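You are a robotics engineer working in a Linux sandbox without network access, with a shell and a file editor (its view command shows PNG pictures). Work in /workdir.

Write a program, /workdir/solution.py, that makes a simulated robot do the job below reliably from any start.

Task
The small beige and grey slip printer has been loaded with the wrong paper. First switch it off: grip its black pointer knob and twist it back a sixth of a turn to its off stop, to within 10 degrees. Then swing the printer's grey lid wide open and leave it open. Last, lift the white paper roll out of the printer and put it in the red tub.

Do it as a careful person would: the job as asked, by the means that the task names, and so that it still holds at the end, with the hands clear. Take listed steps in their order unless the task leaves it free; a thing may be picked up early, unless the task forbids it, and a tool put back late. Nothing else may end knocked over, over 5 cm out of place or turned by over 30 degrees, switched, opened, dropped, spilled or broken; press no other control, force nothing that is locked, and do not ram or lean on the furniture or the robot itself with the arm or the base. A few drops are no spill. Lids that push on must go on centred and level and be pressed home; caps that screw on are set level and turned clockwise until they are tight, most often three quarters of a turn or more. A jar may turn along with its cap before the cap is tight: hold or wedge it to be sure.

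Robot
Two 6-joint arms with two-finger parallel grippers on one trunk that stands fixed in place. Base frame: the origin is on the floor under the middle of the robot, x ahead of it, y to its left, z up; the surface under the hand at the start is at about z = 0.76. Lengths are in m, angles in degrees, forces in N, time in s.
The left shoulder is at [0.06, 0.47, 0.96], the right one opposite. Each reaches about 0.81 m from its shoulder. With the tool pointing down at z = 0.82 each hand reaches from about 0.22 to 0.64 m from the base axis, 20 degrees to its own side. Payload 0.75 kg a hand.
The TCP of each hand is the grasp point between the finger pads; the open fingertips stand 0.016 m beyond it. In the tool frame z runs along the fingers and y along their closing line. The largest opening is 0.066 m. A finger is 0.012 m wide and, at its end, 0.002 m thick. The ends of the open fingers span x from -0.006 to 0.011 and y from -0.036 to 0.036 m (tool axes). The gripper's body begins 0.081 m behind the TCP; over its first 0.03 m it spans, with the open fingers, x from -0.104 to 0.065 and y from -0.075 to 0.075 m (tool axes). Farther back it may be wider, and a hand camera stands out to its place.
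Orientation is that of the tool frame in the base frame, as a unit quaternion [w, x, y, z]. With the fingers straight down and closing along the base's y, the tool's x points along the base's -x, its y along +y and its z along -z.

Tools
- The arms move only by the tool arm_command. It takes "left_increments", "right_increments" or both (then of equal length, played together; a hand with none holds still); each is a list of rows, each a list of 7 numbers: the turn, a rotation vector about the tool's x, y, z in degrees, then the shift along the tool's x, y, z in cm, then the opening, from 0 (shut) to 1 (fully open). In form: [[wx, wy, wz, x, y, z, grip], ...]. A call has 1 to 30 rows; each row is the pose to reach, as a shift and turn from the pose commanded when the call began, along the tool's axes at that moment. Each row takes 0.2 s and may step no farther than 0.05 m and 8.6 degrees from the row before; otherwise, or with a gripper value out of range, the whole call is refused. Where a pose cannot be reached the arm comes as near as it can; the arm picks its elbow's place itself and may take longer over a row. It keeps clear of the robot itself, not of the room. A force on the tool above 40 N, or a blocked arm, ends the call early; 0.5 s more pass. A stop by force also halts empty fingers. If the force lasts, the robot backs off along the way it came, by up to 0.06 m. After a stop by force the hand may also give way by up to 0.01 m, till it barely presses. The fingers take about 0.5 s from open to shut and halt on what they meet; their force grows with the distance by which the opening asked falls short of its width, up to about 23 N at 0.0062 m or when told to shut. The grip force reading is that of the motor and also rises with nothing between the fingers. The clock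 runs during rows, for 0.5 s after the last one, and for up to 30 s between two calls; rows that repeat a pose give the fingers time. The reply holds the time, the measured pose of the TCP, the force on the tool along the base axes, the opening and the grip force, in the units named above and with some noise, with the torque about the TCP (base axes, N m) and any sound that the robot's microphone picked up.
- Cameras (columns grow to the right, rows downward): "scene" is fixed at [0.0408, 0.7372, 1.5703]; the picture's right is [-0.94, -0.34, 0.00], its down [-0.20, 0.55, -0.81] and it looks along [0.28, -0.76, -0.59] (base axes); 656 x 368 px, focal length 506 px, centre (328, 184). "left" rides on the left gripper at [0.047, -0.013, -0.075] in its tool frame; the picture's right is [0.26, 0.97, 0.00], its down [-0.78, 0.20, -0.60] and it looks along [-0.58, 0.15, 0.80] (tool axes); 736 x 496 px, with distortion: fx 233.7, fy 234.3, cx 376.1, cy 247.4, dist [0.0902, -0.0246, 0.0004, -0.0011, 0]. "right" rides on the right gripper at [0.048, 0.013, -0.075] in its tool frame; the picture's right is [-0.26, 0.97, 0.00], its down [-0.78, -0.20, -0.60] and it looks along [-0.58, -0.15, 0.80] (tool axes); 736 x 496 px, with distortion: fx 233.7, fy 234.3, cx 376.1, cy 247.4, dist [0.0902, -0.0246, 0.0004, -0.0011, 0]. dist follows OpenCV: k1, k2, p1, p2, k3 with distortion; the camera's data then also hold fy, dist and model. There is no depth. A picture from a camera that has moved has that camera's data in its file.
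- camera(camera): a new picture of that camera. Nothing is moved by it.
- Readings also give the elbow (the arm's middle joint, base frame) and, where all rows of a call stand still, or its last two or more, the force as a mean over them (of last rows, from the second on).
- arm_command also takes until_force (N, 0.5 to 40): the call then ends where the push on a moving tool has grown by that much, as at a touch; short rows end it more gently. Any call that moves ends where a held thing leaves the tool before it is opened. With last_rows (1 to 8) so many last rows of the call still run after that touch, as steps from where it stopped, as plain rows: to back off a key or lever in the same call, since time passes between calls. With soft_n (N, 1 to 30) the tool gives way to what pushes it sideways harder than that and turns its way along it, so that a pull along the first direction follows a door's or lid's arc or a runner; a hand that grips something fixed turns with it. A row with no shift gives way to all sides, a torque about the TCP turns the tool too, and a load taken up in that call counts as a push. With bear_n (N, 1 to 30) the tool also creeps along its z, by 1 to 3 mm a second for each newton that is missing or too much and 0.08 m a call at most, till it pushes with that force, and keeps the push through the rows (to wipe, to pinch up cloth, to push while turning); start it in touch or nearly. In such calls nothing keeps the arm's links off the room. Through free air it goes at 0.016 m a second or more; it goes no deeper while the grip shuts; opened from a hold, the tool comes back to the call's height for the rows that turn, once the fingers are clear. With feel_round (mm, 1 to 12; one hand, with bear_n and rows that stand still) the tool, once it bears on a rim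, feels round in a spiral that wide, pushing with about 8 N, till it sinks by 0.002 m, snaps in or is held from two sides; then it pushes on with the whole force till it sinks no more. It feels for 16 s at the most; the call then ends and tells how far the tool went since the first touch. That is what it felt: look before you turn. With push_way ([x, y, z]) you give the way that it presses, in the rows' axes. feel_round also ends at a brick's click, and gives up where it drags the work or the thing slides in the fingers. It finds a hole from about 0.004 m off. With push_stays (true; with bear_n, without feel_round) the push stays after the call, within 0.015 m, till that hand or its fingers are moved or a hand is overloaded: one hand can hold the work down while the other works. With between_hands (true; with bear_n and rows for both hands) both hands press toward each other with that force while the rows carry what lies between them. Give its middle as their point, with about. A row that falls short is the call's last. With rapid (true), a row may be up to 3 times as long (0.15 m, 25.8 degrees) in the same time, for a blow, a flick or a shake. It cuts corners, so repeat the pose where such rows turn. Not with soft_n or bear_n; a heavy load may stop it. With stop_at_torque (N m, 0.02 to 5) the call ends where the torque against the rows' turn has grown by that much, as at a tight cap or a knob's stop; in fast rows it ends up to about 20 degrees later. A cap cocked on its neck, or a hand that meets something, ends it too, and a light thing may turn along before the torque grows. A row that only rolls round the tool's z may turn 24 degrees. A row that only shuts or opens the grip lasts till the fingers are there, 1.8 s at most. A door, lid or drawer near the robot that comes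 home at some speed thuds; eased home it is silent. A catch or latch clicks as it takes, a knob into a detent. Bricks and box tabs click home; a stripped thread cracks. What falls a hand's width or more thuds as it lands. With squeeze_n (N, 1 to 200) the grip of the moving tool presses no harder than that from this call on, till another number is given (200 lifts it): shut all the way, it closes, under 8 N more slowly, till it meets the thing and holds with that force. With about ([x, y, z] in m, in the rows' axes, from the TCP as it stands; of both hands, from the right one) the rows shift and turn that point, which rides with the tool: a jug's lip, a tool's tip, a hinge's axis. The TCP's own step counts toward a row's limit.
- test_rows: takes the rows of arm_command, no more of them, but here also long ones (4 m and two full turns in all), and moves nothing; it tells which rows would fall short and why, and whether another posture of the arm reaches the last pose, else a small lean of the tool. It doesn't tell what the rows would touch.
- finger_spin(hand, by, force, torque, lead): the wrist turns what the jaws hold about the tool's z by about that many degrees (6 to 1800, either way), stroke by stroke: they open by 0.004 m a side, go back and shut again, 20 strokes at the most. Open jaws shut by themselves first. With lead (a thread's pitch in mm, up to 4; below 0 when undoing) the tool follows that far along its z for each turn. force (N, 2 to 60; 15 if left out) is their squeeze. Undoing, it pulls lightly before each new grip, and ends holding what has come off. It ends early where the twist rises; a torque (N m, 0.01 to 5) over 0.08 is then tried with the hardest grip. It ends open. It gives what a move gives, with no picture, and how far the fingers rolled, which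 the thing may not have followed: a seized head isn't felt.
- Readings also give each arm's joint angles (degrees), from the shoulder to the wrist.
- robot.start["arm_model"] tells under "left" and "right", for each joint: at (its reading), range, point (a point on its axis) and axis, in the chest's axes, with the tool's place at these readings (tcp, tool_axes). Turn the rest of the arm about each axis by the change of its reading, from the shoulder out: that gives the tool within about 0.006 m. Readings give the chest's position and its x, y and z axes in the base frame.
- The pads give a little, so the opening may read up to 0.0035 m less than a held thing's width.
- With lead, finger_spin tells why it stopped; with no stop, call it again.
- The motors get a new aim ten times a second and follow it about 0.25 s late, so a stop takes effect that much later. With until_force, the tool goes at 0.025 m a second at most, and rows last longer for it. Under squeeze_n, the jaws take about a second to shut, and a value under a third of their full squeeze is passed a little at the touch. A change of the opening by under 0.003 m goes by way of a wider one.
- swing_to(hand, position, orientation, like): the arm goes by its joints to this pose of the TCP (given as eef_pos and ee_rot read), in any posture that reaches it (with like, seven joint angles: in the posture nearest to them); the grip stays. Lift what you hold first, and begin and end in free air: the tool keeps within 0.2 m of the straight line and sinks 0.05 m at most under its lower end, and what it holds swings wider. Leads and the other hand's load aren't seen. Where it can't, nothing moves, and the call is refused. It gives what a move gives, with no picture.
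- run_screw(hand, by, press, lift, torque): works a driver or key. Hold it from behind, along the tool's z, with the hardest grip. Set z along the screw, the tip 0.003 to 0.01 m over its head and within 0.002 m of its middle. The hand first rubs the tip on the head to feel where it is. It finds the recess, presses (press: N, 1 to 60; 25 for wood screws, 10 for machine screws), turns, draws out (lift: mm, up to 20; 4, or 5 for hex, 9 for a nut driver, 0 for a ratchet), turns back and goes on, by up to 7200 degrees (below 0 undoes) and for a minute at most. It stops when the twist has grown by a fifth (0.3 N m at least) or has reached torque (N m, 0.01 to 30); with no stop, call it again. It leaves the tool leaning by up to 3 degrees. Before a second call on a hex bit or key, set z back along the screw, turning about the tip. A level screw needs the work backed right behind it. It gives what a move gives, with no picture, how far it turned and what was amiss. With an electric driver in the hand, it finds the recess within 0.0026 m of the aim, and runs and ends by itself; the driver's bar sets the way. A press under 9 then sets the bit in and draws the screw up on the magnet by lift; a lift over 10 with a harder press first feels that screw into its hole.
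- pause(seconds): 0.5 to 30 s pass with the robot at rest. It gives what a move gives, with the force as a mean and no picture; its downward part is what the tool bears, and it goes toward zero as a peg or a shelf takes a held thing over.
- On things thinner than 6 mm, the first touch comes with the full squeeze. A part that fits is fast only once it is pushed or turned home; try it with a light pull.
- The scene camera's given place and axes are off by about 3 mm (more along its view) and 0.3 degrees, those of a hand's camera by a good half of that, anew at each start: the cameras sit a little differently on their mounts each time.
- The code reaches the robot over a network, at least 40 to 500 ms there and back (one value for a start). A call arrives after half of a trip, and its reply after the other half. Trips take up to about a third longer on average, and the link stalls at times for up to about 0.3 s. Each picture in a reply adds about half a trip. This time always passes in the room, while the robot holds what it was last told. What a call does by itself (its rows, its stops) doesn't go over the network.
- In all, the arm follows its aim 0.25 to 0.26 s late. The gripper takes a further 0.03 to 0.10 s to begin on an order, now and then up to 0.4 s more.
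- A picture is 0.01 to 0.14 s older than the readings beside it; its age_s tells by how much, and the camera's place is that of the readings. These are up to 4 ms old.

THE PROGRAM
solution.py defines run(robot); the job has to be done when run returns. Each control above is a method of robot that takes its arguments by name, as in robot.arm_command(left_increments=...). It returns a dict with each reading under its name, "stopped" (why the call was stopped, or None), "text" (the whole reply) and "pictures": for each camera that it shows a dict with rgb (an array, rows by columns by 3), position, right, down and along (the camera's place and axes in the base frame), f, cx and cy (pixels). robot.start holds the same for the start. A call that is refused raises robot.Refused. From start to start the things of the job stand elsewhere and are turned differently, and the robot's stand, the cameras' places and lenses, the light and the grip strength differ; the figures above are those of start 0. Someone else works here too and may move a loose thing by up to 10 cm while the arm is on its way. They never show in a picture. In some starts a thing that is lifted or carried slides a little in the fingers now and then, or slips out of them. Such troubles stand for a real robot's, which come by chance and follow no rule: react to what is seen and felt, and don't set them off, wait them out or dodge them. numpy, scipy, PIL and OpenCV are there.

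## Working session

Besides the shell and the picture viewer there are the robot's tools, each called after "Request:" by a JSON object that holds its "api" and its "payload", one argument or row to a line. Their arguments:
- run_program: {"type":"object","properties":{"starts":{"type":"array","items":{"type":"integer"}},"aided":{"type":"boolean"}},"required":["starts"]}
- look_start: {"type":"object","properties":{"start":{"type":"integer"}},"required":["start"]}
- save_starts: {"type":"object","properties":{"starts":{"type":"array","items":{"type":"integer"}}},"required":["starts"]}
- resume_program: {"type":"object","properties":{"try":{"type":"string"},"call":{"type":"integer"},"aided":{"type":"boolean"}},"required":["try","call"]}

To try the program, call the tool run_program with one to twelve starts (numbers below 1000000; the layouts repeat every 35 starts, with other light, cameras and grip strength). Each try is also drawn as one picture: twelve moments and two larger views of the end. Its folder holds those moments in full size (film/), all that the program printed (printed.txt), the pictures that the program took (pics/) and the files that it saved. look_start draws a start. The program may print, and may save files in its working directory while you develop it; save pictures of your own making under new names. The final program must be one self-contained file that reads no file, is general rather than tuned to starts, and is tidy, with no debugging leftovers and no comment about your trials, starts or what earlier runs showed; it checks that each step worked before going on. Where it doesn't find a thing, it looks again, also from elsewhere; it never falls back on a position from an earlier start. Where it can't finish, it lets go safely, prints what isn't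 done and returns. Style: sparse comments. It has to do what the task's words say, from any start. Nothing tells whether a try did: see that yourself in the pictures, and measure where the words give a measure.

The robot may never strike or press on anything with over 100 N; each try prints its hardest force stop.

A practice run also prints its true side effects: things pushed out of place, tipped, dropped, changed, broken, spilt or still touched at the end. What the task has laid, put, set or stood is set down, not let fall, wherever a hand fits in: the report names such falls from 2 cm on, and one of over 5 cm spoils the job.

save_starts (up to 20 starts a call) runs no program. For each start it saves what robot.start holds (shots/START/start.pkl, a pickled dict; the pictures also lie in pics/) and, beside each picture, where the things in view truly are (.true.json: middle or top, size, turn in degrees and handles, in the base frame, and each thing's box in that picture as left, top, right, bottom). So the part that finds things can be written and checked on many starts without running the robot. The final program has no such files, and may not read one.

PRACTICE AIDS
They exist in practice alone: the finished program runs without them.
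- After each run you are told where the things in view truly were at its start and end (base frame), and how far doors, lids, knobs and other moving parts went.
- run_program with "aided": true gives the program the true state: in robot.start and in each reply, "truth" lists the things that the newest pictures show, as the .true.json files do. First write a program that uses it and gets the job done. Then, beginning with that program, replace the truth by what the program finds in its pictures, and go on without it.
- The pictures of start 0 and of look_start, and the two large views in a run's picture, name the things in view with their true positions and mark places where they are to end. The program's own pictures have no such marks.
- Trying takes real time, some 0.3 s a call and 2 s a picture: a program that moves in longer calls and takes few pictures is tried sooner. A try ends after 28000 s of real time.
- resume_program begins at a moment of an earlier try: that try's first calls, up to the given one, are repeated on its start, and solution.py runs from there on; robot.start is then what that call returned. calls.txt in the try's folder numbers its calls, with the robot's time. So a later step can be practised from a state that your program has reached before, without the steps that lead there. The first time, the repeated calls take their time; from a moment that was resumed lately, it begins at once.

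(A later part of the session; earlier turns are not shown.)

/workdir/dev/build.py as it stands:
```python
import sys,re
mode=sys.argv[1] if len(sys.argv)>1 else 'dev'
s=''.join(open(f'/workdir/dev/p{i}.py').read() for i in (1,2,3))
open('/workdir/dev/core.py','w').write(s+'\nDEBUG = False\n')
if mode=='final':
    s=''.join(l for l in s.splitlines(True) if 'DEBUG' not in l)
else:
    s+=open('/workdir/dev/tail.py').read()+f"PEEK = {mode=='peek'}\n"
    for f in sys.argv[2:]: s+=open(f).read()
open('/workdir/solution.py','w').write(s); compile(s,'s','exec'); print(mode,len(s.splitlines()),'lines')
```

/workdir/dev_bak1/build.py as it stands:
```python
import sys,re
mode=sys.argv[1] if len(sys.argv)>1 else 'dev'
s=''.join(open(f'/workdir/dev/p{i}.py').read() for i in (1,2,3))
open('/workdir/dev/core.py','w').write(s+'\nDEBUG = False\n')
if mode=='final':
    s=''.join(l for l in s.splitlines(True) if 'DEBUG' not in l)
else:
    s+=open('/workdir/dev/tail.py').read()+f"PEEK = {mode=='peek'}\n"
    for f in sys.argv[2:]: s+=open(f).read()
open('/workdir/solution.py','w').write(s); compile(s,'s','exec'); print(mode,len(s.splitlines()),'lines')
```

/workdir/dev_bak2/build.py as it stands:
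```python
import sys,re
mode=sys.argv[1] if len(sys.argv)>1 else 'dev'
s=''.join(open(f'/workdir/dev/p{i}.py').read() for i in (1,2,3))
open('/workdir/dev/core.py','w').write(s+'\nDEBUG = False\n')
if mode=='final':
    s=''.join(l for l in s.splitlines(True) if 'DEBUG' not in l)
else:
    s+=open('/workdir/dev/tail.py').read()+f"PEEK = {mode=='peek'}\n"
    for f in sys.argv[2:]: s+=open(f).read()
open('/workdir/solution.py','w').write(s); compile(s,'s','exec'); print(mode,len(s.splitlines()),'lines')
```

Request:
{"api": "run_program", "payload": {
  "starts": [85,86,87,88,89,91,92,93],
  "aided": true
}}

```text
start 85: the program ran to its end; ended at 202 s after 119 calls; force stops 0; side effects: none; picture: runs/037_start85/film.png
truly, at the start (base frame, m): printer power switch middle [0.35, -0.02, 0.851], turned to 60.0 degrees (shut 0.0, open 60.0); printer lid middle [0.446, -0.05, 0.845], turned to -0.0 degrees (shut 0.0, open 100.0); paper roll middle [0.43, -0.05, 0.806], turned -90.0 degrees; rejects tub top [0.359, -0.382, 0.763], turned -103.0 degrees; print key middle [0.35, -0.08, 0.844], slid to -0.0 (shut 0.0, open 0.002); slip printer middle [0.373, -0.05, 0.803], turned -90.0 degrees; rejects tub middle [0.359, -0.382, 0.785], turned -103.0 degrees; dust flap middle [0.485, -0.518, 0.955], turned to 89.3 degrees (shut 0.0, open 150.0); dust flap middle [0.496, -0.52, 0.935], turned to 77.0 degrees (shut 0.0, open 150.0); battery carton middle [0.377, -0.572, 0.954], turned -90.0 degrees; slip printer plug middle [0.543, 0.135, 0.845], turned -90.0 degrees; battery carton middle [0.39, -0.575, 0.934], turned -88.0 degrees; carton lid middle [0.486, -0.571, 0.946], turned to 81.9 degrees (shut 0.0, open 175.0); dust flap middle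 [0.502, -0.54, 0.894], turned to 83.3 degrees (shut 0.0, open 150.0); tuck tongue middle [0.501, -0.571, 0.95], turned to 75.4 degrees (shut -20.0, open 90.0); battery carton middle [0.388, -0.579, 0.893], turned -97.0 degrees
truly, at the end (base frame, m): printer power switch middle [0.35, -0.02, 0.851], turned to 0.0 degrees (shut 0.0, open 60.0); printer lid middle [0.522, -0.05, 0.86], turned to 100.0 degrees (shut 0.0, open 100.0); paper roll middle [0.358, -0.38, 0.797], turned -87.0 degrees; rejects tub top [0.359, -0.382, 0.763], turned -103.0 degrees; print key middle [0.35, -0.08, 0.844], slid to -0.0 (shut 0.0, open 0.002); slip printer middle [0.373, -0.05, 0.803], turned -90.0 degrees; slip printer plug middle [0.543, 0.135, 0.845], turned -90.0 degrees; slip printer cord middle [0.509, 0.08, 0.772]; barcode reader plug middle [0.543, 0.235, 0.845], turned -90.0 degrees; rejects tub middle [0.359, -0.382, 0.785], turned -103.0 degrees; barcode reader cord middle [0.504, 0.316, 0.773]; box of warranty cards middle [0.66, 0.0, 1.32], turned -84.0 degrees
truly, parts that move: printer power switch turns from 0 (shut) to 60 (open) degrees: 60 at the start, -0 to 60 on the way, 0 at the end; printer lid turns from 0 (shut) to 100 (open) degrees: -0 at the start, -0 to 100 on the way, 100 at the end; print key slides from 0 (shut) to 2 (open) mm: -0 at the start, -0 to -0 on the way, -0 at the end; dust flap turns from 0 (shut) to 150 (open) degrees: 89.3 at the start, 89.3 to 89.3 on the way, 89.3 at the end; dust flap turns from 0 (shut) to 150 (open) degrees: 77 at the start, 77 to 77 on the way, 77 at the end; carton lid turns from 0 (shut) to 175 (open) degrees: 81.9 at the start, 81.9 to 81.9 on the way, 81.9 at the end; dust flap turns from 0 (shut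) to 150 (open) degrees: 83.3 at the start, 83.3 to 83.3 on the way, 83.3 at the end; tuck tongue turns from -20 (shut) to 90 (open) degrees: 75.4 at the start, 75.4 to 75.4 on the way, 75.4 at the end
Trouble: what the fingers held slipped out; Done.

start 86: the program ran to its end; ended at 120 s after 76 calls; force stops 0; side effects: none; picture: runs/037_start86/film.png
truly, at the start (base frame, m): printer power switch middle [0.35, -0.02, 0.851], turned to 60.0 degrees (shut 0.0, open 60.0); printer lid middle [0.446, -0.05, 0.845], turned to -0.0 degrees (shut 0.0, open 100.0); paper roll middle [0.43, -0.05, 0.806], turned -90.0 degrees; rejects tub top [0.433, -0.226, 0.763], turned -59.0 degrees; print key middle [0.35, -0.08, 0.844], slid to -0.0 (shut 0.0, open 0.002); rejects tub middle [0.433, -0.226, 0.785], turned -59.0 degrees; slip printer middle [0.373, -0.05, 0.803], turned -90.0 degrees; dust flap middle [0.485, -0.518, 0.955], turned to 89.3 degrees (shut 0.0, open 150.0); slip printer plug middle [0.543, 0.135, 0.845], turned -90.0 degrees; dust flap middle [0.496, -0.52, 0.935], turned to 77.0 degrees (shut 0.0, open 150.0); battery carton middle [0.377, -0.572, 0.954], turned -90.0 degrees; battery carton middle [0.39, -0.575, 0.934], turned -88.0 degrees; barcode reader plug middle [0.543, 0.235, 0.845], turned -90.0 degrees; slip printer cord middle [0.509, 0.08, 0.772]; carton lid middle [0.486, -0.571, 0.946], turned to 81.9 degrees (shut 0.0, open 175.0); dust flap middle [0.502, -0.54, 0.894], turned to 83.3 degrees (shut 0.0, open 150.0)
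truly, at the end (base frame, m): printer power switch middle [0.35, -0.02, 0.851], turned to 0.0 degrees (shut 0.0, open 60.0); printer lid middle [0.521, -0.05, 0.86], turned to 100.0 degrees (shut 0.0, open 100.0); paper roll middle [0.437, -0.228, 0.797], turned -91.0 degrees; rejects tub top [0.433, -0.226, 0.763], turned -59.0 degrees; print key middle [0.35, -0.08, 0.844], slid to -0.0 (shut 0.0, open 0.002); slip printer middle [0.372, -0.05, 0.803], turned -90.0 degrees; rejects tub middle [0.433, -0.226, 0.785], turned -59.0 degrees; slip printer plug middle [0.543, 0.135, 0.845], turned -90.0 degrees; slip printer cord middle [0.509, 0.08, 0.772]; barcode reader plug middle [0.543, 0.235, 0.845], turned -90.0 degrees; barcode reader cord middle [0.504, 0.316, 0.773]; box of warranty cards middle [0.66, 0.0, 1.32], turned -84.0 degrees
truly, parts that move: printer power switch turns from 0 (shut) to 60 (open) degrees: 60 at the start, -0 to 60 on the way, 0 at the end; printer lid turns from 0 (shut) to 100 (open) degrees: -0 at the start, -0 to 100 on the way, 100 at the end; print key slides from 0 (shut) to 2 (open) mm: -0 at the start, -0 to -0 on the way, -0 at the end; dust flap turns from 0 (shut) to 150 (open) degrees: 89.3 at the start, 89.3 to 89.3 on the way, 89.3 at the end; dust flap turns from 0 (shut) to 150 (open) degrees: 77 at the start, 77 to 77 on the way, 77 at the end; carton lid turns from 0 (shut) to 175 (open) degrees: 81.9 at the start, 81.9 to 81.9 on the way, 81.9 at the end; dust flap turns from 0 (shut) to 150 (open) degrees: 83.3 at the start, 83.3 to 83.3 on the way, 83.3 at the end; tuck tongue turns from -20 (shut) to 90 (open) degrees: 75.4 at the start, 75.4 to 75.4 on the way, 75.4 at the end
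Done.

start 87: the program ran to its end; ended at 238 s after 158 calls; force stops 0; side effects: none; picture: runs/037_start87/film.png
truly, at the start (base frame, m): printer power switch middle [0.4, -0.07, 0.851], turned to 60.0 degrees (shut 0.0, open 60.0); printer lid middle [0.496, -0.1, 0.845], turned to -0.0 degrees (shut 0.0, open 100.0); paper roll middle [0.48, -0.1, 0.806], turned -90.0 degrees; rejects tub top [0.463, -0.313, 0.763], turned 90.0 degrees; print key middle [0.4, -0.13, 0.844], slid to -0.0 (shut 0.0, open 0.002); rejects tub middle [0.463, -0.313, 0.785], turned 90.0 degrees; slip printer middle [0.422, -0.1, 0.803], turned -90.0 degrees; dust flap middle [0.535, -0.568, 0.955], turned to 89.3 degrees (shut 0.0, open 150.0); slip printer plug middle [0.593, 0.085, 0.845], turned -90.0 degrees; dust flap middle [0.546, -0.57, 0.935], turned to 77.0 degrees (shut 0.0, open 150.0); battery carton middle [0.427, -0.622, 0.954], turned -90.0 degrees; barcode reader plug middle [0.593, 0.185, 0.845], turned -90.0 degrees; battery carton middle [0.44, -0.625, 0.934], turned -88.0 degrees; slip printer cord middle [0.559, 0.03, 0.772]; battery carton middle [0.438, -0.629, 0.893], turned -97.0 degrees; battery carton middle [0.435, -0.641, 0.913], turned -90.0 degrees
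truly, at the end (base frame, m): printer power switch middle [0.4, -0.072, 0.851], turned to 0.0 degrees (shut 0.0, open 60.0); printer lid middle [0.571, -0.101, 0.86], turned to 100.0 degrees (shut 0.0, open 100.0); paper roll middle [0.463, -0.317, 0.797], turned -90.0 degrees; rejects tub top [0.463, -0.313, 0.763], turned 90.0 degrees; print key middle [0.4, -0.132, 0.844], slid to -0.0 (shut 0.0, open 0.002); slip printer middle [0.422, -0.102, 0.803], turned -90.0 degrees; slip printer plug middle [0.593, 0.085, 0.845], turned -90.0 degrees; slip printer cord middle [0.558, 0.029, 0.772]; rejects tub middle [0.463, -0.313, 0.785], turned 90.0 degrees; barcode reader plug middle [0.593, 0.185, 0.845], turned -90.0 degrees; box of warranty cards middle [0.71, -0.05, 1.32], turned -84.0 degrees; barcode reader cord middle [0.554, 0.266, 0.773]
truly, parts that move: printer power switch turns from 0 (shut) to 60 (open) degrees: 60 at the start, -0 to 60 on the way, 0 at the end; printer lid turns from 0 (shut) to 100 (open) degrees: -0 at the start, -0 to 100 on the way, 100 at the end; print key slides from 0 (shut) to 2 (open) mm: -0 at the start, -0 to -0 on the way, -0 at the end; dust flap turns from 0 (shut) to 150 (open) degrees: 89.3 at the start, 89.3 to 89.3 on the way, 89.3 at the end; dust flap turns from 0 (shut) to 150 (open) degrees: 77 at the start, 77 to 77 on the way, 77 at the end; carton lid turns from 0 (shut) to 175 (open) degrees: 81.9 at the start, 81.9 to 81.9 on the way, 81.9 at the end; tuck tongue turns from -20 (shut) to 90 (open) degrees: 75.4 at the start, 75.4 to 75.4 on the way, 75.4 at the end; dust flap turns from 0 (shut) to 150 (open) degrees: 81 at the start, 81 to 81 on the way, 81 at the end
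Trouble: what the fingers held slipped out; Trouble: what the fingers held slipped out; Done.

start 88: the program ran to its end; ended at 112 s after 80 calls; force stops 0; side effects: none; picture: runs/037_start88/film.png
truly, at the start (base frame, m): printer power switch middle [0.35, -0.02, 0.851], turned to 60.0 degrees (shut 0.0, open 60.0); printer lid middle [0.446, -0.05, 0.845], turned to -0.0 degrees (shut 0.0, open 100.0); paper roll middle [0.43, -0.05, 0.806], turned -90.0 degrees; rejects tub top [0.341, -0.291, 0.763], turned -16.0 degrees; print key middle [0.35, -0.08, 0.844], slid to -0.0 (shut 0.0, open 0.002); rejects tub middle [0.341, -0.291, 0.785], turned -16.0 degrees; battery carton middle [0.377, -0.572, 0.954], turned -90.0 degrees; slip printer middle [0.372, -0.05, 0.803], turned -90.0 degrees; battery carton middle [0.39, -0.575, 0.934], turned -88.0 degrees; carton lid middle [0.486, -0.572, 0.946], turned to 81.9 degrees (shut 0.0, open 175.0); tuck tongue middle [0.5, -0.571, 0.95], turned to 75.4 degrees (shut -20.0, open 90.0); carton lid middle [0.499, -0.571, 0.925], turned to 84.3 degrees (shut 0.0, open 175.0); battery carton middle [0.385, -0.591, 0.913], turned -90.0 degrees; battery carton middle [0.388, -0.579, 0.893], turned -97.0 degrees; tuck tongue middle [0.514, -0.571, 0.928], turned to 78.8 degrees (shut -20.0, open 90.0); slip printer plug middle [0.543, 0.135, 0.845], turned -90.0 degrees
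truly, at the end (base frame, m): printer power switch middle [0.349, -0.02, 0.851], turned to 0.0 degrees (shut 0.0, open 60.0); printer lid middle [0.521, -0.048, 0.86], turned to 100.0 degrees (shut 0.0, open 100.0); paper roll middle [0.347, -0.291, 0.797], turned -90.0 degrees; rejects tub top [0.341, -0.291, 0.763], turned -16.0 degrees; print key middle [0.35, -0.08, 0.844], slid to -0.0 (shut 0.0, open 0.002); slip printer middle [0.372, -0.05, 0.803], turned -89.0 degrees; slip printer plug middle [0.543, 0.135, 0.845], turned -90.0 degrees; slip printer cord middle [0.508, 0.081, 0.772]; rejects tub middle [0.341, -0.291, 0.785], turned -16.0 degrees; barcode reader plug middle [0.543, 0.235, 0.845], turned -90.0 degrees; barcode reader cord middle [0.504, 0.316, 0.773]; box of warranty cards middle [0.66, 0.0, 1.32], turned -84.0 degrees
truly, parts that move: printer power switch turns from 0 (shut) to 60 (open) degrees: 60 at the start, -0 to 60 on the way, 0 at the end; printer lid turns from 0 (shut) to 100 (open) degrees: -0 at the start, -0 to 100 on the way, 100 at the end; print key slides from 0 (shut) to 2 (open) mm: -0 at the start, -0 to -0 on the way, -0 at the end; carton lid turns from 0 (shut) to 175 (open) degrees: 81.9 at the start, 81.9 to 81.9 on the way, 81.9 at the end; tuck tongue turns from -20 (shut) to 90 (open) degrees: 75.4 at the start, 75.4 to 75.4 on the way, 75.4 at the end; carton lid turns from 0 (shut) to 175 (open) degrees: 84.3 at the start, 84.3 to 84.3 on the way, 84.3 at the end; tuck tongue turns from -20 (shut) to 90 (open) degrees: 78.8 at the start, 78.8 to 78.8 on the way, 78.8 at the end; dust flap turns from 0 (shut) to 150 (open) degrees: 77 at the start, 77 to 77 on the way, 77 at the end
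Done.

start 89: the program ran to its end; ended at 116 s after 75 calls; force stops 0; side effects: none; picture: runs/037_start89/film.png
truly, at the start (base frame, m): printer power switch middle [0.35, -0.07, 0.851], turned to 60.0 degrees (shut 0.0, open 60.0); printer lid middle [0.446, -0.1, 0.845], turned to -0.0 degrees (shut 0.0, open 100.0); paper roll middle [0.43, -0.1, 0.806], turned -90.0 degrees; rejects tub top [0.271, -0.285, 0.763], turned -7.0 degrees; dust flap middle [0.485, -0.568, 0.955], turned to 89.3 degrees (shut 0.0, open 150.0); dust flap middle [0.496, -0.57, 0.935], turned to 77.0 degrees (shut 0.0, open 150.0); battery carton middle [0.377, -0.622, 0.954], turned -90.0 degrees; print key middle [0.35, -0.13, 0.844], slid to -0.0 (shut 0.0, open 0.002); battery carton middle [0.39, -0.625, 0.934], turned -88.0 degrees; carton lid middle [0.486, -0.621, 0.946], turned to 81.9 degrees (shut 0.0, open 175.0); tuck tongue middle [0.501, -0.621, 0.95], turned to 75.4 degrees (shut -20.0, open 90.0); dust flap middle [0.502, -0.59, 0.894], turned to 83.3 degrees (shut 0.0, open 150.0); rejects tub middle [0.271, -0.285, 0.785], turned -7.0 degrees; carton lid middle [0.499, -0.621, 0.925], turned to 84.3 degrees (shut 0.0, open 175.0); slip printer middle [0.373, -0.1, 0.803], turned -90.0 degrees; battery carton middle [0.385, -0.641, 0.913], turned -90.0 degrees
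truly, at the end (base frame, m): printer power switch middle [0.35, -0.07, 0.851], turned to 0.0 degrees (shut 0.0, open 60.0); printer lid middle [0.521, -0.1, 0.86], turned to 100.0 degrees (shut 0.0, open 100.0); paper roll middle [0.273, -0.29, 0.797], turned -90.0 degrees; rejects tub top [0.271, -0.285, 0.763], turned -7.0 degrees; print key middle [0.35, -0.13, 0.844], slid to -0.0 (shut 0.0, open 0.002); slip printer middle [0.372, -0.1, 0.803], turned -90.0 degrees; slip printer plug middle [0.543, 0.085, 0.845], turned -90.0 degrees; slip printer cord middle [0.509, 0.03, 0.772]; rejects tub middle [0.271, -0.285, 0.785], turned -7.0 degrees; barcode reader plug middle [0.543, 0.185, 0.845], turned -90.0 degrees; barcode reader cord middle [0.504, 0.266, 0.773]
truly, parts that move: printer power switch turns from 0 (shut) to 60 (open) degrees: 60 at the start, -0 to 60 on the way, 0 at the end; printer lid turns from 0 (shut) to 100 (open) degrees: -0 at the start, -0 to 100 on the way, 100 at the end; dust flap turns from 0 (shut) to 150 (open) degrees: 89.3 at the start, 89.3 to 89.3 on the way, 89.3 at the end; dust flap turns from 0 (shut) to 150 (open) degrees: 77 at the start, 77 to 77 on the way, 77 at the end; print key slides from 0 (shut) to 2 (open) mm: -0 at the start, -0 to -0 on the way, -0 at the end; carton lid turns from 0 (shut) to 175 (open) degrees: 81.9 at the start, 81.9 to 81.9 on the way, 81.9 at the end; tuck tongue turns from -20 (shut) to 90 (open) degrees: 75.4 at the start, 75.4 to 75.4 on the way, 75.4 at the end; dust flap turns from 0 (shut) to 150 (open) degrees: 83.3 at the start, 83.3 to 83.3 on the way, 83.3 at the end
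Done.

start 91: the program ran to its end; ended at 115 s after 78 calls; force stops 0; side effects: none; picture: runs/037_start91/film.png
truly, at the start (base frame, m): printer power switch middle [0.35, -0.07, 0.851], turned to 60.0 degrees (shut 0.0, open 60.0); printer lid middle [0.446, -0.1, 0.845], turned to -0.0 degrees (shut 0.0, open 100.0); paper roll middle [0.43, -0.1, 0.806], turned -90.0 degrees; rejects tub top [0.367, -0.401, 0.763], turned -32.0 degrees; dust flap middle [0.485, -0.568, 0.955], turned to 89.3 degrees (shut 0.0, open 150.0); print key middle [0.35, -0.13, 0.844], slid to -0.0 (shut 0.0, open 0.002); dust flap middle [0.496, -0.57, 0.935], turned to 77.0 degrees (shut 0.0, open 150.0); rejects tub middle [0.367, -0.401, 0.785], turned -32.0 degrees; battery carton middle [0.377, -0.622, 0.954], turned -90.0 degrees; battery carton middle [0.39, -0.625, 0.934], turned -88.0 degrees; slip printer middle [0.372, -0.1, 0.803], turned -90.0 degrees; carton lid middle [0.486, -0.622, 0.946], turned to 81.9 degrees (shut 0.0, open 175.0); slip printer plug middle [0.543, 0.085, 0.845], turned -90.0 degrees; tuck tongue middle [0.5, -0.621, 0.95], turned to 75.4 degrees (shut -20.0, open 90.0); dust flap middle [0.502, -0.59, 0.894], turned to 83.3 degrees (shut 0.0, open 150.0); battery carton middle [0.385, -0.641, 0.913], turned -90.0 degrees
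truly, at the end (base frame, m): printer power switch middle [0.349, -0.07, 0.851], turned to 0.0 degrees (shut 0.0, open 60.0); printer lid middle [0.521, -0.099, 0.86], turned to 100.0 degrees (shut 0.0, open 100.0); paper roll middle [0.369, -0.408, 0.797], turned -90.0 degrees; rejects tub top [0.367, -0.401, 0.763], turned -32.0 degrees; print key middle [0.35, -0.13, 0.844], slid to -0.0 (shut 0.0, open 0.002); slip printer middle [0.372, -0.1, 0.803], turned -89.0 degrees; slip printer plug middle [0.543, 0.085, 0.845], turned -90.0 degrees; slip printer cord middle [0.508, 0.031, 0.772]; barcode reader plug middle [0.543, 0.185, 0.845], turned -90.0 degrees; rejects tub middle [0.367, -0.401, 0.785], turned -32.0 degrees; box of warranty cards middle [0.66, -0.05, 1.32], turned -84.0 degrees; barcode reader cord middle [0.504, 0.266, 0.773]
truly, parts that move: printer power switch turns from 0 (shut) to 60 (open) degrees: 60 at the start, -0 to 60 on the way, 0 at the end; printer lid turns from 0 (shut) to 100 (open) degrees: -0 at the start, -0 to 100 on the way, 100 at the end; dust flap turns from 0 (shut) to 150 (open) degrees: 89.3 at the start, 89.3 to 89.3 on the way, 89.3 at the end; print key slides from 0 (shut) to 2 (open) mm: -0 at the start, -0 to -0 on the way, -0 at the end; dust flap turns from 0 (shut) to 150 (open) degrees: 77 at the start, 77 to 77 on the way, 77 at the end; carton lid turns from 0 (shut) to 175 (open) degrees: 81.9 at the start, 81.9 to 81.9 on the way, 81.9 at the end; tuck tongue turns from -20 (shut) to 90 (open) degrees: 75.4 at the start, 75.4 to 75.4 on the way, 75.4 at the end; dust flap turns from 0 (shut) to 150 (open) degrees: 83.3 at the start, 83.3 to 83.3 on the way, 83.3 at the end
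Done.

start 92: the program ran to its end; ended at 124 s after 76 calls; force stops 0; side effects: none; picture: runs/037_start92/film.png
truly, at the start (base frame, m): printer power switch middle [0.4, -0.07, 0.851], turned to 60.0 degrees (shut 0.0, open 60.0); printer lid middle [0.496, -0.1, 0.845], turned to -0.0 degrees (shut 0.0, open 100.0); paper roll middle [0.48, -0.1, 0.806], turned -90.0 degrees; rejects tub top [0.433, -0.308, 0.763], turned 106.0 degrees; print key middle [0.4, -0.13, 0.844], slid to -0.0 (shut 0.0, open 0.002); slip printer middle [0.423, -0.1, 0.803], turned -90.0 degrees; slip printer plug middle [0.593, 0.085, 0.845], turned -90.0 degrees; rejects tub middle [0.433, -0.308, 0.785], turned 106.0 degrees; barcode reader plug middle [0.593, 0.185, 0.845], turned -90.0 degrees; slip printer cord middle [0.559, 0.03, 0.772]
truly, at the end (base frame, m): printer power switch middle [0.4, -0.07, 0.851], turned to 0.0 degrees (shut 0.0, open 60.0); printer lid middle [0.572, -0.1, 0.86], turned to 100.0 degrees (shut 0.0, open 100.0); paper roll middle [0.436, -0.309, 0.797], turned -90.0 degrees; rejects tub top [0.433, -0.308, 0.763], turned 106.0 degrees; print key middle [0.4, -0.13, 0.844], slid to -0.0 (shut 0.0, open 0.002); slip printer middle [0.423, -0.1, 0.803], turned -90.0 degrees; slip printer plug middle [0.593, 0.085, 0.845], turned -90.0 degrees; slip printer cord middle [0.559, 0.03, 0.772]; rejects tub middle [0.433, -0.308, 0.785], turned 106.0 degrees; barcode reader plug middle [0.593, 0.185, 0.845], turned -90.0 degrees; barcode reader cord middle [0.554, 0.266, 0.773]; box of warranty cards middle [0.71, -0.05, 1.32], turned -84.0 degrees
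truly, parts that move: printer power switch turns from 0 (shut) to 60 (open) degrees: 60 at the start, -0 to 60 on the way, 0 at the end; printer lid turns from 0 (shut) to 100 (open) degrees: -0 at the start, -0 to 100 on the way, 100 at the end; print key slides from 0 (shut) to 2 (open) mm: -0 at the start, -0 to -0 on the way, -0 at the end; dust flap turns from 0 (shut) to 150 (open) degrees: 89.3 at the start, 89.3 to 89.3 on the way, 89.3 at the end; dust flap turns from 0 (shut) to 150 (open) degrees: 77 at the start, 77 to 77 on the way, 77 at the end; dust flap turns from 0 (shut) to 150 (open) degrees: 81 at the start, 81 to 81 on the way, 81 at the end; carton lid turns from 0 (shut) to 175 (open) degrees: 81.9 at the start, 81.9 to 81.9 on the way, 81.9 at the end; dust flap turns from 0 (shut) to 150 (open) degrees: 83.3 at the start, 83.3 to 83.3 on the way, 83.3 at the end
Done.

start 93: the program ran to its end; ended at 121 s after 80 calls; force stops 0; side effects: none; picture: runs/037_start93/film.png
truly, at the start (base frame, m): printer power switch middle [0.4, -0.02, 0.851], turned to 60.0 degrees (shut 0.0, open 60.0); printer lid middle [0.496, -0.05, 0.845], turned to -0.0 degrees (shut 0.0, open 100.0); paper roll middle [0.48, -0.05, 0.806], turned -90.0 degrees; rejects tub top [0.328, -0.339, 0.763], turned -106.0 degrees; print key middle [0.4, -0.08, 0.844], slid to -0.0 (shut 0.0, open 0.002); slip printer middle [0.423, -0.05, 0.803], turned -90.0 degrees; rejects tub middle [0.328, -0.339, 0.785], turned -106.0 degrees; slip printer plug middle [0.593, 0.135, 0.845], turned -90.0 degrees; slip printer cord middle [0.559, 0.08, 0.772]; barcode reader plug middle [0.593, 0.235, 0.845], turned -90.0 degrees; dust flap middle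 [0.535, -0.518, 0.955], turned to 89.3 degrees (shut 0.0, open 150.0); battery carton middle [0.427, -0.572, 0.954], turned -90.0 degrees; dust flap middle [0.546, -0.52, 0.935], turned to 77.0 degrees (shut 0.0, open 150.0); battery carton middle [0.44, -0.575, 0.934], turned -88.0 degrees
truly, at the end (base frame, m): printer power switch middle [0.4, -0.02, 0.851], turned to 0.0 degrees (shut 0.0, open 60.0); printer lid middle [0.572, -0.048, 0.86], turned to 100.0 degrees (shut 0.0, open 100.0); paper roll middle [0.33, -0.336, 0.797], turned -89.0 degrees; rejects tub top [0.328, -0.339, 0.763], turned -106.0 degrees; print key middle [0.401, -0.08, 0.844], slid to -0.0 (shut 0.0, open 0.002); slip printer middle [0.423, -0.049, 0.803], turned -90.0 degrees; slip printer plug middle [0.593, 0.135, 0.845], turned -90.0 degrees; slip printer cord middle [0.559, 0.081, 0.772]; rejects tub middle [0.328, -0.339, 0.785], turned -106.0 degrees; barcode reader plug middle [0.593, 0.235, 0.845], turned -90.0 degrees; box of warranty cards middle [0.71, 0.0, 1.32], turned -84.0 degrees; barcode reader cord middle [0.554, 0.316, 0.773]
truly, parts that move: printer power switch turns from 0 (shut) to 60 (open) degrees: 60 at the start, -0 to 60 on the way, 0 at the end; printer lid turns from 0 (shut) to 100 (open) degrees: -0 at the start, -0 to 100 on the way, 100 at the end; print key slides from 0 (shut) to 2 (open) mm: -0 at the start, -0 to -0 on the way, -0 at the end; dust flap turns from 0 (shut) to 150 (open) degrees: 89.3 at the start, 89.3 to 89.3 on the way, 89.3 at the end; dust flap turns from 0 (shut) to 150 (open) degrees: 77 at the start, 77 to 77 on the way, 77 at the end; dust flap turns from 0 (shut) to 150 (open) degrees: 81 at the start, 81 to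 81 on the way, 81 at the end
Done.
```

```bash
cd /workdir && python dev/stats.py 037; python dev/build.py final && wc -l solution.py && sed -n 1,330p solution.py
```

```text
reg 89 low [(0.81, '037_start89'), (0.83, '037_start86'), (0.84, '037_start87')] median 0.97 high [(1.0, '037_start93'), (1.0, '037_start93')]
ridge 16 low [(99.0, '037_start89'), (109.0, '037_start89'), (115.0, '037_start87')] median 145.0 high [(155.0, '037_start93'), (177.0, '037_start85')]
bay_shut 8 low [(0.53, '037_start86'), (0.53, '037_start92'), (0.58, '037_start88')] median 0.59 high [(0.62, '037_start91'), (0.66, '037_start85')]
bay_open 16 low [(1.09, '037_start87'), (1.1, '037_start85'), (1.11, '037_start86')] median 1.17 high [(1.31, '037_start89'), (1.34, '037_start93')]
lidscore 16 low [(0.82, '037_start92'), (0.82, '037_start93'), (0.83, '037_start93')] median 0.88 high [(0.89, '037_start87'), (0.89, '037_start91')]
LID 16 low [(95.0, '037_start85'), (95.0, '037_start89'), (95.0, '037_start89')] median 97.0 high [(104.0, '037_start87'), (104.0, '037_start92')]
roll_hi 11 low [(0.36, '037_start85'), (0.61, '037_start87'), (0.79, '037_start87')] median 1.0 high [(1.0, '037_start92'), (1.0, '037_start93')]
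roll_lo 14 low [(0.71, '037_start87'), (0.71, '037_start87'), (0.75, '037_start87')] median 0.79 high [(0.82, '037_start86'), (0.82, '037_start88')]
IN_in 8 low [(0.9, '037_start91'), (0.91, '037_start92'), (0.92, '037_start89')] median 0.94 high [(0.96, '037_start85'), (0.96, '037_start86')]
IN_out 3 low [(0.2, '037_start85'), (0.4, '037_start87'), (0.42, '037_start87')] median 0.4 high [(0.4, '037_start87'), (0.42, '037_start87')]
outline 28 low [(0.7, '037_start85'), (0.72, '037_start93'), (0.74, '037_start86')] median 0.98 high [(1.0, '037_start92'), (1.0, '037_start93')]
SHOWS 8 low [(0.68, '037_start85'), (0.78, '037_start89'), (0.83, '037_start93')] median 0.91 high [(0.92, '037_start88'), (0.92, '037_start91')]
printer 16 low [(0.8, '037_start92'), (0.81, '037_start85'), (0.82, '037_start87')] median 0.85 high [(0.89, '037_start86'), (0.89, '037_start92')]
final 950 lines
950 solution.py
"""Switch the slip printer off, swing its lid open and put its paper roll in the red tub."""
import cv2
import numpy as np
from numpy.linalg import inv, norm
from scipy.spatial.transform import Rotation as Rot

BENCH = 0.76
UP = np.array([0, 0, 1.0])
RANDOM = np.random.default_rng(0)

# Printer frame: origin on the deck between knob and key, x toward the hinge, z up.
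DECK_HEIGHT = 0.082
DECK_X, LID_X, HALF_WIDTH, LID_Z = (-0.030, 0.043), (0.046, 0.140), 0.06, 0.010
KNOB, KEY = np.array([0, 0.03, 0]), np.array([0, -0.03, 0])
KNOB_TOP, BLADE_WIDTH = 0.022, 0.008
HINGE, LID_STOP = np.array([0.14, 0, -0.022]), 100.0
TAB, TAB_WIDTH = np.array([0.05, 0, 0.018]), 0.040
BAY = np.array([0.08, 0, -0.036])
ROLL_RADIUS, ROLL_LENGTH, CORE_RADIUS = 0.034, 0.058, 0.0085
TUB_RIM, TUB_FOOT, TUB_HEIGHT, TUB_DEPTH = (0.150, 0.125), (0.126, 0.101), 0.048, 0.045
# Bay, body, deck, knob, key and open lid.
PRINTER_BOXES = [((0.043, -0.036, -0.07), (0.126, 0.036, 1)), ((-0.03, -0.06, -1), (0.14, 0.06, -0.022)),
                 ((-0.03, -0.06, -1), (0.043, 0.06, 0)), ((-0.014, 0.016, -1), (0.014, 0.044, KNOB_TOP)),
                 ((-0.014, -0.044, -1), (0.014, -0.016, 0.008)), ((0.145, -0.06, -0.03), (0.19, 0.06, 0.07))]
TUB_BOXES = [((-0.064, -0.052, -TUB_DEPTH), (0.064, 0.052, 1)), ((-0.074, -0.062, -1), (0.074, 0.062, 0))]


# Geometry

def rot(axis, degrees):
    return Rot.from_euler(axis, degrees, degrees=True).as_matrix()


def unit(v):
    return v / (norm(v, axis=-1, keepdims=True) + 1e-12)


def rotvec(R):
    return Rot.from_matrix(R).as_rotvec()


def pose(R=np.eye(3), p=(0, 0, 0)):
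    T = np.eye(4)
    T[:3, :3], T[:3, 3] = R, p
    return T


def twist(v):
    return pose(Rot.from_rotvec(v[:3]).as_matrix(), v[3:])


def apply(T, points):
    return np.asarray(points, float) @ T[:3, :3].T + T[:3, 3]


def nudge(T, v):
    """T turned about its own origin and shifted, both along the base axes."""
    return pose(Rot.from_rotvec(v[:3]).as_matrix() @ T[:3, :3], T[:3, 3] + v[3:])


def gap_to(goal, T):
    return np.r_[rotvec(goal[:3, :3] @ T[:3, :3].T), goal[:3, 3] - T[:3, 3]]


def heading(T):
    return np.degrees(np.arctan2(T[1, 0], T[0, 0]))


def wrap(angle, period):
    return (angle + period / 2) % period - period / 2


def lid_pose(angle):
    R = rot("y", angle)
    return pose(R, HINGE - R @ HINGE)


def rectangle(xs, half_width, z):
    return np.array([(xs[0], -half_width, z), (xs[1], -half_width, z),
                     (xs[1], half_width, z), (xs[0], half_width, z)])


def circle(radius, count=16):
    a = np.linspace(0, 2 * np.pi, count, endpoint=False)
    return radius * np.c_[np.cos(a), np.sin(a), np.zeros(count)]


def depth_in(T, boxes, points):
    """How deep the points lie in the boxes, of which the first is a hollow in the others."""
    local = apply(inv(T), points)
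    hollow, *solids = (np.minimum(local - low, high - local).min(-1) for low, high in boxes)
    return np.minimum(np.max(solids, 0), -hollow)


def edges(corners, sign=0, step=0.004, trim=0.003):
    """Samples along a polyline: point, direction, and which side is brighter (0: either)."""
    rows = []
    for a, b in zip(np.array(corners[:-1]), np.array(corners[1:])):
        length = norm(b - a)
        way = (b - a) / length
        for t in np.linspace(trim, length - trim, max(2, int(length / step))):
            rows.append([*(a + t * way), *way, sign])
    return np.array(rows)


# Pictures

class View:
    def __init__(self, picture):
        self.image = cv2.GaussianBlur(picture["rgb"].astype(np.float32), (0, 0), 0.7)
        axes = np.stack([picture["right"], picture["down"], picture["along"]], 1)
        self.T = pose(Rot.from_matrix(axes).as_matrix(), picture["position"])
        self.focal = np.array([picture["f"], picture.get("fy", picture["f"])])
        self.centre = np.array([picture["cx"], picture["cy"]])
        self.dist = np.array(picture.get("dist", np.zeros(5)), float)
        self.free = np.ones(self.image.shape[:2], np.uint8)

    def project(self, points):
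        c = apply(inv(self.T), points)
        x, y = np.moveaxis(c[..., :2] / np.maximum(c[..., 2:], 1e-4), -1, 0)
        k1, k2, p1, p2, k3 = self.dist
        r = np.minimum(x * x + y * y, 3.9)
        g = 1 + r * (k1 + r * (k2 + r * k3))
        u = x * g + 2 * p1 * x * y + p2 * (r + 2 * x * x)
        v = y * g + p1 * (r + 2 * y * y) + 2 * p2 * x * y
        return self.centre + self.focal * np.stack([u, v], -1)

    def colours(self, points):
        uv = self.project(points)
        return sample(self.image, uv), sample(self.free, uv) > 0

    def outline(self, points):
        return points[cv2.convexHull(np.float32(self.project(points)), returnPoints=False)[:, 0]]

    def hide(self, outline):
        cv2.fillPoly(self.free, [self.project(outline).clip(-3000, 3000).round().astype(np.int32)], 0)

    def cast(self, points, z):
        """Where the points seem to lie on the level plane at height z."""
        eye = self.T[:3, 3]
        return eye + (points - eye) * ((eye[2] - z) / (eye[2] - points[:, 2:]))


def sample(image, uv):
    uv = np.clip(uv, -9, 9999).astype(np.float32)
    return cv2.remap(image, uv[..., 0], uv[..., 1], cv2.INTER_LINEAR)


class Plan:
    """A level grid on which pictures and outlines are laid as if seen from above."""

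    def __init__(self, middle, half_size, cell):
        self.middle, self.cell, self.n = np.array(middle, float), cell, int(half_size / cell)
        k = np.arange(-self.n, self.n + 1) * cell
        self.points = self.middle + np.stack(np.meshgrid(k, k, [0.0]), -1)[:, :, 0]

    def blank(self):
        return np.zeros(self.points.shape[:2], np.float32)

    def paint(self, image, view, points, value):
        ij = (view.cast(points, self.middle[2]) - self.middle)[:, :2] / self.cell + self.n
        hull = cv2.convexHull(np.round(16 * ij.clip(-999, 1999)).astype(np.int32))
        cv2.fillConvexPoly(image, hull, value, shift=4)
        return image


def edge_pixels(view, T, model):
    uv = view.project(apply(T, model[:, :3]))
    along = unit(view.project(apply(T, model[:, :3] + 1e-3 * model[:, 3:6])) - uv)
    return uv, along, np.c_[-along[:, 1], along[:, 0]]


def seek_edges(view, T, model, reach):
    uv, along, normal = edge_pixels(view, T, model)
    k = np.arange(-reach - 1.5, reach + 1.6, 0.5)
    spots = uv[:, None] + k[None, :, None] * normal[:, None]
    profile = sum(sample(view.image, spots + a * along[:, None]) for a in (-1.5, 0, 1.5)) / 3
    free = sample(view.free, spots) > 0
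    step, k, sign = profile[:, 4:] - profile[:, :-4], k[2:-2], model[:, 6:]
    size = np.where(sign == 0, norm(step, axis=2) / np.sqrt(3), sign * step.mean(2))
    mid = size[:, 1:-1]
    peak = (mid >= size[:, 2:]) & (mid > size[:, :-2]) & free[:, :-6] & free[:, 6:]
    score = peak * np.sqrt(mid.clip(0)) * np.exp(-0.5 * (k[1:-1] / reach) ** 2)
    i, j = np.arange(len(model)), score.argmax(1) + 1
    a, b, c = size[i, j - 1], size[i, j], size[i, j + 1]
    offset = k[j] + 0.25 * np.clip((a - c) / np.minimum(a - 2 * b + c, -1e-6), -1, 1)
    seen = free[:, free.shape[1] // 2]
    return uv + offset[:, None] * normal, normal, seen, seen & (score.max(1) > 0) & (b > 7)


def fit_edges(view, T, model, sigma, reaches, start=np.zeros(6)):
    """The pose near T that lays the model on the picture; which samples fit; which are in sight."""
    def pixels(v):
        return view.project(apply(T @ twist(v), model[:, :3]))

    v, prior = np.array(start, float), np.diag(1 / np.square(sigma))
    for reach in reaches:
        uv, normal, seen, found = seek_edges(view, T @ twist(v), model, reach)
        now = pixels(v)
        J = np.stack([((pixels(v + 1e-5 * e) - now) * normal).sum(1) / 1e-5 for e in np.eye(6)], 1)
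        for slack in (0.6, 0.4, 0.25, 0.25):
            miss = ((uv - pixels(v)) * normal).sum(1)
            w = 0.5 * found / (1 + (miss / (reach * slack)) ** 2)
            v += np.linalg.solve(J.T @ (w[:, None] * J) + prior, J.T @ (w * miss) - prior @ v)
    miss = ((uv - pixels(v)) * normal).sum(1)
    return T @ twist(v), found & (np.abs(miss) < 1), seen


# Finding things

# How far a fit may turn (rad) and shift (m) its guess.
KEPT_LEVEL = [1e-5, 1e-5, 0.1, 0.01, 0.01, 1e-5]
LOOSELY, CLOSELY = [0.06] * 3 + [0.015] * 3, [0.012] * 3 + [0.005] * 3
REACHES = (12, 8, 5, 3, 2)

DECK_EDGES = edges(rectangle(DECK_X, HALF_WIDTH, 0)[[0, 1, 2, 3, 0]], -1, 0.003)
KEY_EDGES = edges(KEY + circle(0.00825, 10)[[*range(10), 0]] + [0, 0, 0.004], 1, trim=0.001)
LID_EDGES = np.vstack([edges(side, 0) for side in rectangle(LID_X, HALF_WIDTH, LID_Z).reshape(2, 2, 3)])
WALL_EDGES = np.vstack([edges(side, -1) for side in rectangle((0.078, 0.125), HALF_WIDTH, HINGE[2]).reshape(2, 2, 3)])
TUB_SHAPE = np.vstack([corner + circle(0.013) for (a, b), z in ((TUB_RIM, 0), (TUB_FOOT, -TUB_HEIGHT))
                       for corner in rectangle((0.014 - a / 2, a / 2 - 0.014), b / 2 - 0.014, z)])
ROLL_RIMS = np.vstack([circle(ROLL_RADIUS, 32)[:, [0, 2, 1]] + [0, side * ROLL_LENGTH / 2, 0] for side in (-1, 1)])
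AROUND = unit(np.vstack([circle(1, 8), circle(1, 4) - UP, UP, -UP]))
ROLL_TOP = circle(ROLL_RADIUS, 36)[7:15, [0, 2, 1]]
ROLL_EDGES = np.vstack([edges(ROLL_TOP + [0, side * ROLL_LENGTH / 2, 0], -side, trim=0.0015) for side in (-1, 1)])


def shows_controls(view, printer):
    spots = np.array([KNOB + circle(0.008) + [0, 0, 0.004], KEY + circle(0.007) + [0, 0, 0.002],
                      circle(0.006) + [0.028, -0.03, 0], circle(0.006) + [-0.018, -0.008, 0]])
    knob, key, *deck = np.median(view.colours(apply(printer, spots))[0].mean(2), axis=1)
    return knob < 0.6 * max(deck) and key < 0.9 * max(deck)


def find_printer(view, middle=(0.42, 0.0), half_size=0.6):
    """The printer's level pose, by its bright deck with two dark controls."""
    z = BENCH + DECK_HEIGHT
    plan = Plan([*middle, z], half_size, 0.003)
    patch = Plan([*middle, z], 0.1, 0.003)
    grey = np.sqrt(view.colours(plan.points)[0].min(2))
    grey = cv2.GaussianBlur(grey, (0, 0), 0.8)
    guesses = []
    for yaw in range(-48, 49, 8):
        T = pose(rot("z", yaw), patch.middle)
        model, mask = patch.blank() + 0.3, patch.blank()
        patch.paint(mask, view, apply(T, rectangle((-0.045, 0.075), 0.075, 0)), 1)
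        body = [rectangle((DECK_X[0], LID_X[1]), HALF_WIDTH, h) for h in (0, -DECK_HEIGHT)]
        patch.paint(mask, view, apply(T, np.vstack(body)), 0)
        patch.paint(mask, view, apply(T, rectangle(DECK_X, HALF_WIDTH, 0)), 1)
        patch.paint(model, view, apply(T, rectangle(DECK_X, HALF_WIDTH, 0) * 0.97), 1)
        patch.paint(model, view, apply(T, KEY + circle(0.009)), 0.4)
        knob = np.vstack([circle(0.012), circle(0.005) + [0, 0, KNOB_TOP]])
        patch.paint(model, view, apply(T, KNOB + knob), 0.1)
        model = mask * (model - model[mask > 0].mean())
        mean, square = (cv2.filter2D(g, -1, mask / mask.sum()) for g in (grey, grey ** 2))
        score = cv2.filter2D(grey, -1, model / norm(model) / np.sqrt(mask.sum()))
        score /= np.sqrt(np.abs(square - mean ** 2) + 1)
        guesses.append((score.max(), yaw, plan.points.reshape(-1, 3)[score.argmax()]))
    for score, yaw, place in sorted(guesses, key=lambda g: -g[0])[:3]:
        reaches = np.geomspace(0.009 * view.focal[0] / norm(place - view.T[:3, 3]), 2, 4)
        level = fit_edges(view, pose(rot("z", yaw), place), DECK_EDGES, KEPT_LEVEL, reaches)[0]
        tilted, good, _ = fit_edges(view, level, DECK_EDGES, LOOSELY, reaches)
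        if score > 0.5 and good.mean() > 0.55 and shows_controls(view, tilted):
            return level
    return None


def fit_printer(view, guess, sigma):
    """The share of the printer's edges that fit, with its lid shut or open, and its pose."""
    fits = []
    for dx, dy in ((0, 0), (0.006, 0), (-0.006, 0), (0, 0.006), (0, -0.006)):
        for rear in (LID_EDGES, WALL_EDGES):
            model = np.vstack([DECK_EDGES, KEY_EDGES, rear])
            T, good, seen = fit_edges(view, guess, model, sigma, REACHES, [0, 0, 0, dx, dy, 0])
            # The deck's rear edge may not stand out against the white bay.
            excused = seen & ~good & (model[:, 0] == DECK_X[1])
            fits.append((good.sum() / max(seen.sum() - 0.6 * excused.sum(), 50), T))
        best = max(fits, key=lambda fit: fit[0])
        if best[0] > 0.93:
            break
    return best


def pointer_angle(view, printer):
    """Where the knob's white mark points, in degrees from its off stop."""
    angles, shifts = np.arange(-90, 31.0), np.arange(-0.002, 0.0021, 0.00025)
    along, across = np.linspace(0.0045, 0.012, 10), np.array([0, -0.002, 0.002])
    x, shift, y = np.meshgrid(along, shifts, across)
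    spots = np.stack([x, y + shift, np.full(x.shape, KNOB_TOP)], -1).reshape(-1, 3)
    rgb, free = view.colours(np.array([apply(printer @ pose(rot("z", a), KNOB), spots) for a in angles]))
    grey = (rgb.min(2) * free).reshape(len(angles), *x.shape)
    ridge = (grey[..., 0] - grey[..., 1:].max(-1)).mean(2).max(1)
    return angles[ridge > 0.9 * ridge.max()].mean() if ridge.max() > 25 else None


def bay_shows(view, printer):
    spots = [circle(0.005) + p for p in ([0.028, -0.03, 0], [0.085, -0.046, HINGE[2]], [0.085, 0.046, HINGE[2]])]
    deck, *walls = np.median(view.colours(apply(printer, spots))[0].mean(2), axis=1)
    return max(walls) > 0.75 * deck


def lid_angle(view, printer):
    if not bay_shows(view, printer):
        return 0.0
    top, skirt = rectangle(LID_X, HALF_WIDTH, LID_Z), rectangle(LID_X, HALF_WIDTH, -0.020)
    model = np.vstack([edges([skirt[1], skirt[0], top[0], top[3], skirt[3], skirt[2]]),
                       edges(top[:2]), edges(top[2:])])
    angles, scores = np.arange(40, LID_STOP + 5), []
    for angle in angles:
        uv, _, normal = edge_pixels(view, printer @ lid_pose(angle), model)
        spots = uv[:, None] + np.array([-2, 2])[:, None] * normal[:, None]
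        seen = sample(view.free, spots).all(1)
        step = norm(np.diff(sample(view.image, spots), axis=1)[:, 0], axis=1)
        scores.append((np.minimum(step / 25, 1) * seen).sum() / max(seen.sum(), 0.6 * len(seen)))
    return angles[np.argmax(scores)] if max(scores) > 0.5 else None


def colour_classes(rgb):
    r, g, b = np.moveaxis(rgb, -1, 0)
    red = (r > 1.35 * g + 12) & (r > 1.35 * b + 12) & (g - b < 0.3 * (r - b))
    green = (g > 1.25 * r + 3) & (g > 1.1 * b + 2)
    white = rgb.min(-1) > np.maximum(0.8 * rgb.max(-1), 110)
    return np.float32(red), np.float32(green), np.float32(white)


def match_outline(view, evidence, shape, middle, half_size, surround):
    """Score and level pose at which the shape covers the most evidence and its surround the least."""
    place, yaw = middle, 0
    for size, cell, turns in ((half_size, 0.005, range(-90, 90, 30)), (0.17, 0.003, range(-90, 90, 6)),
                              (0.14, 0.0015, range(-6, 7, 2))):
```

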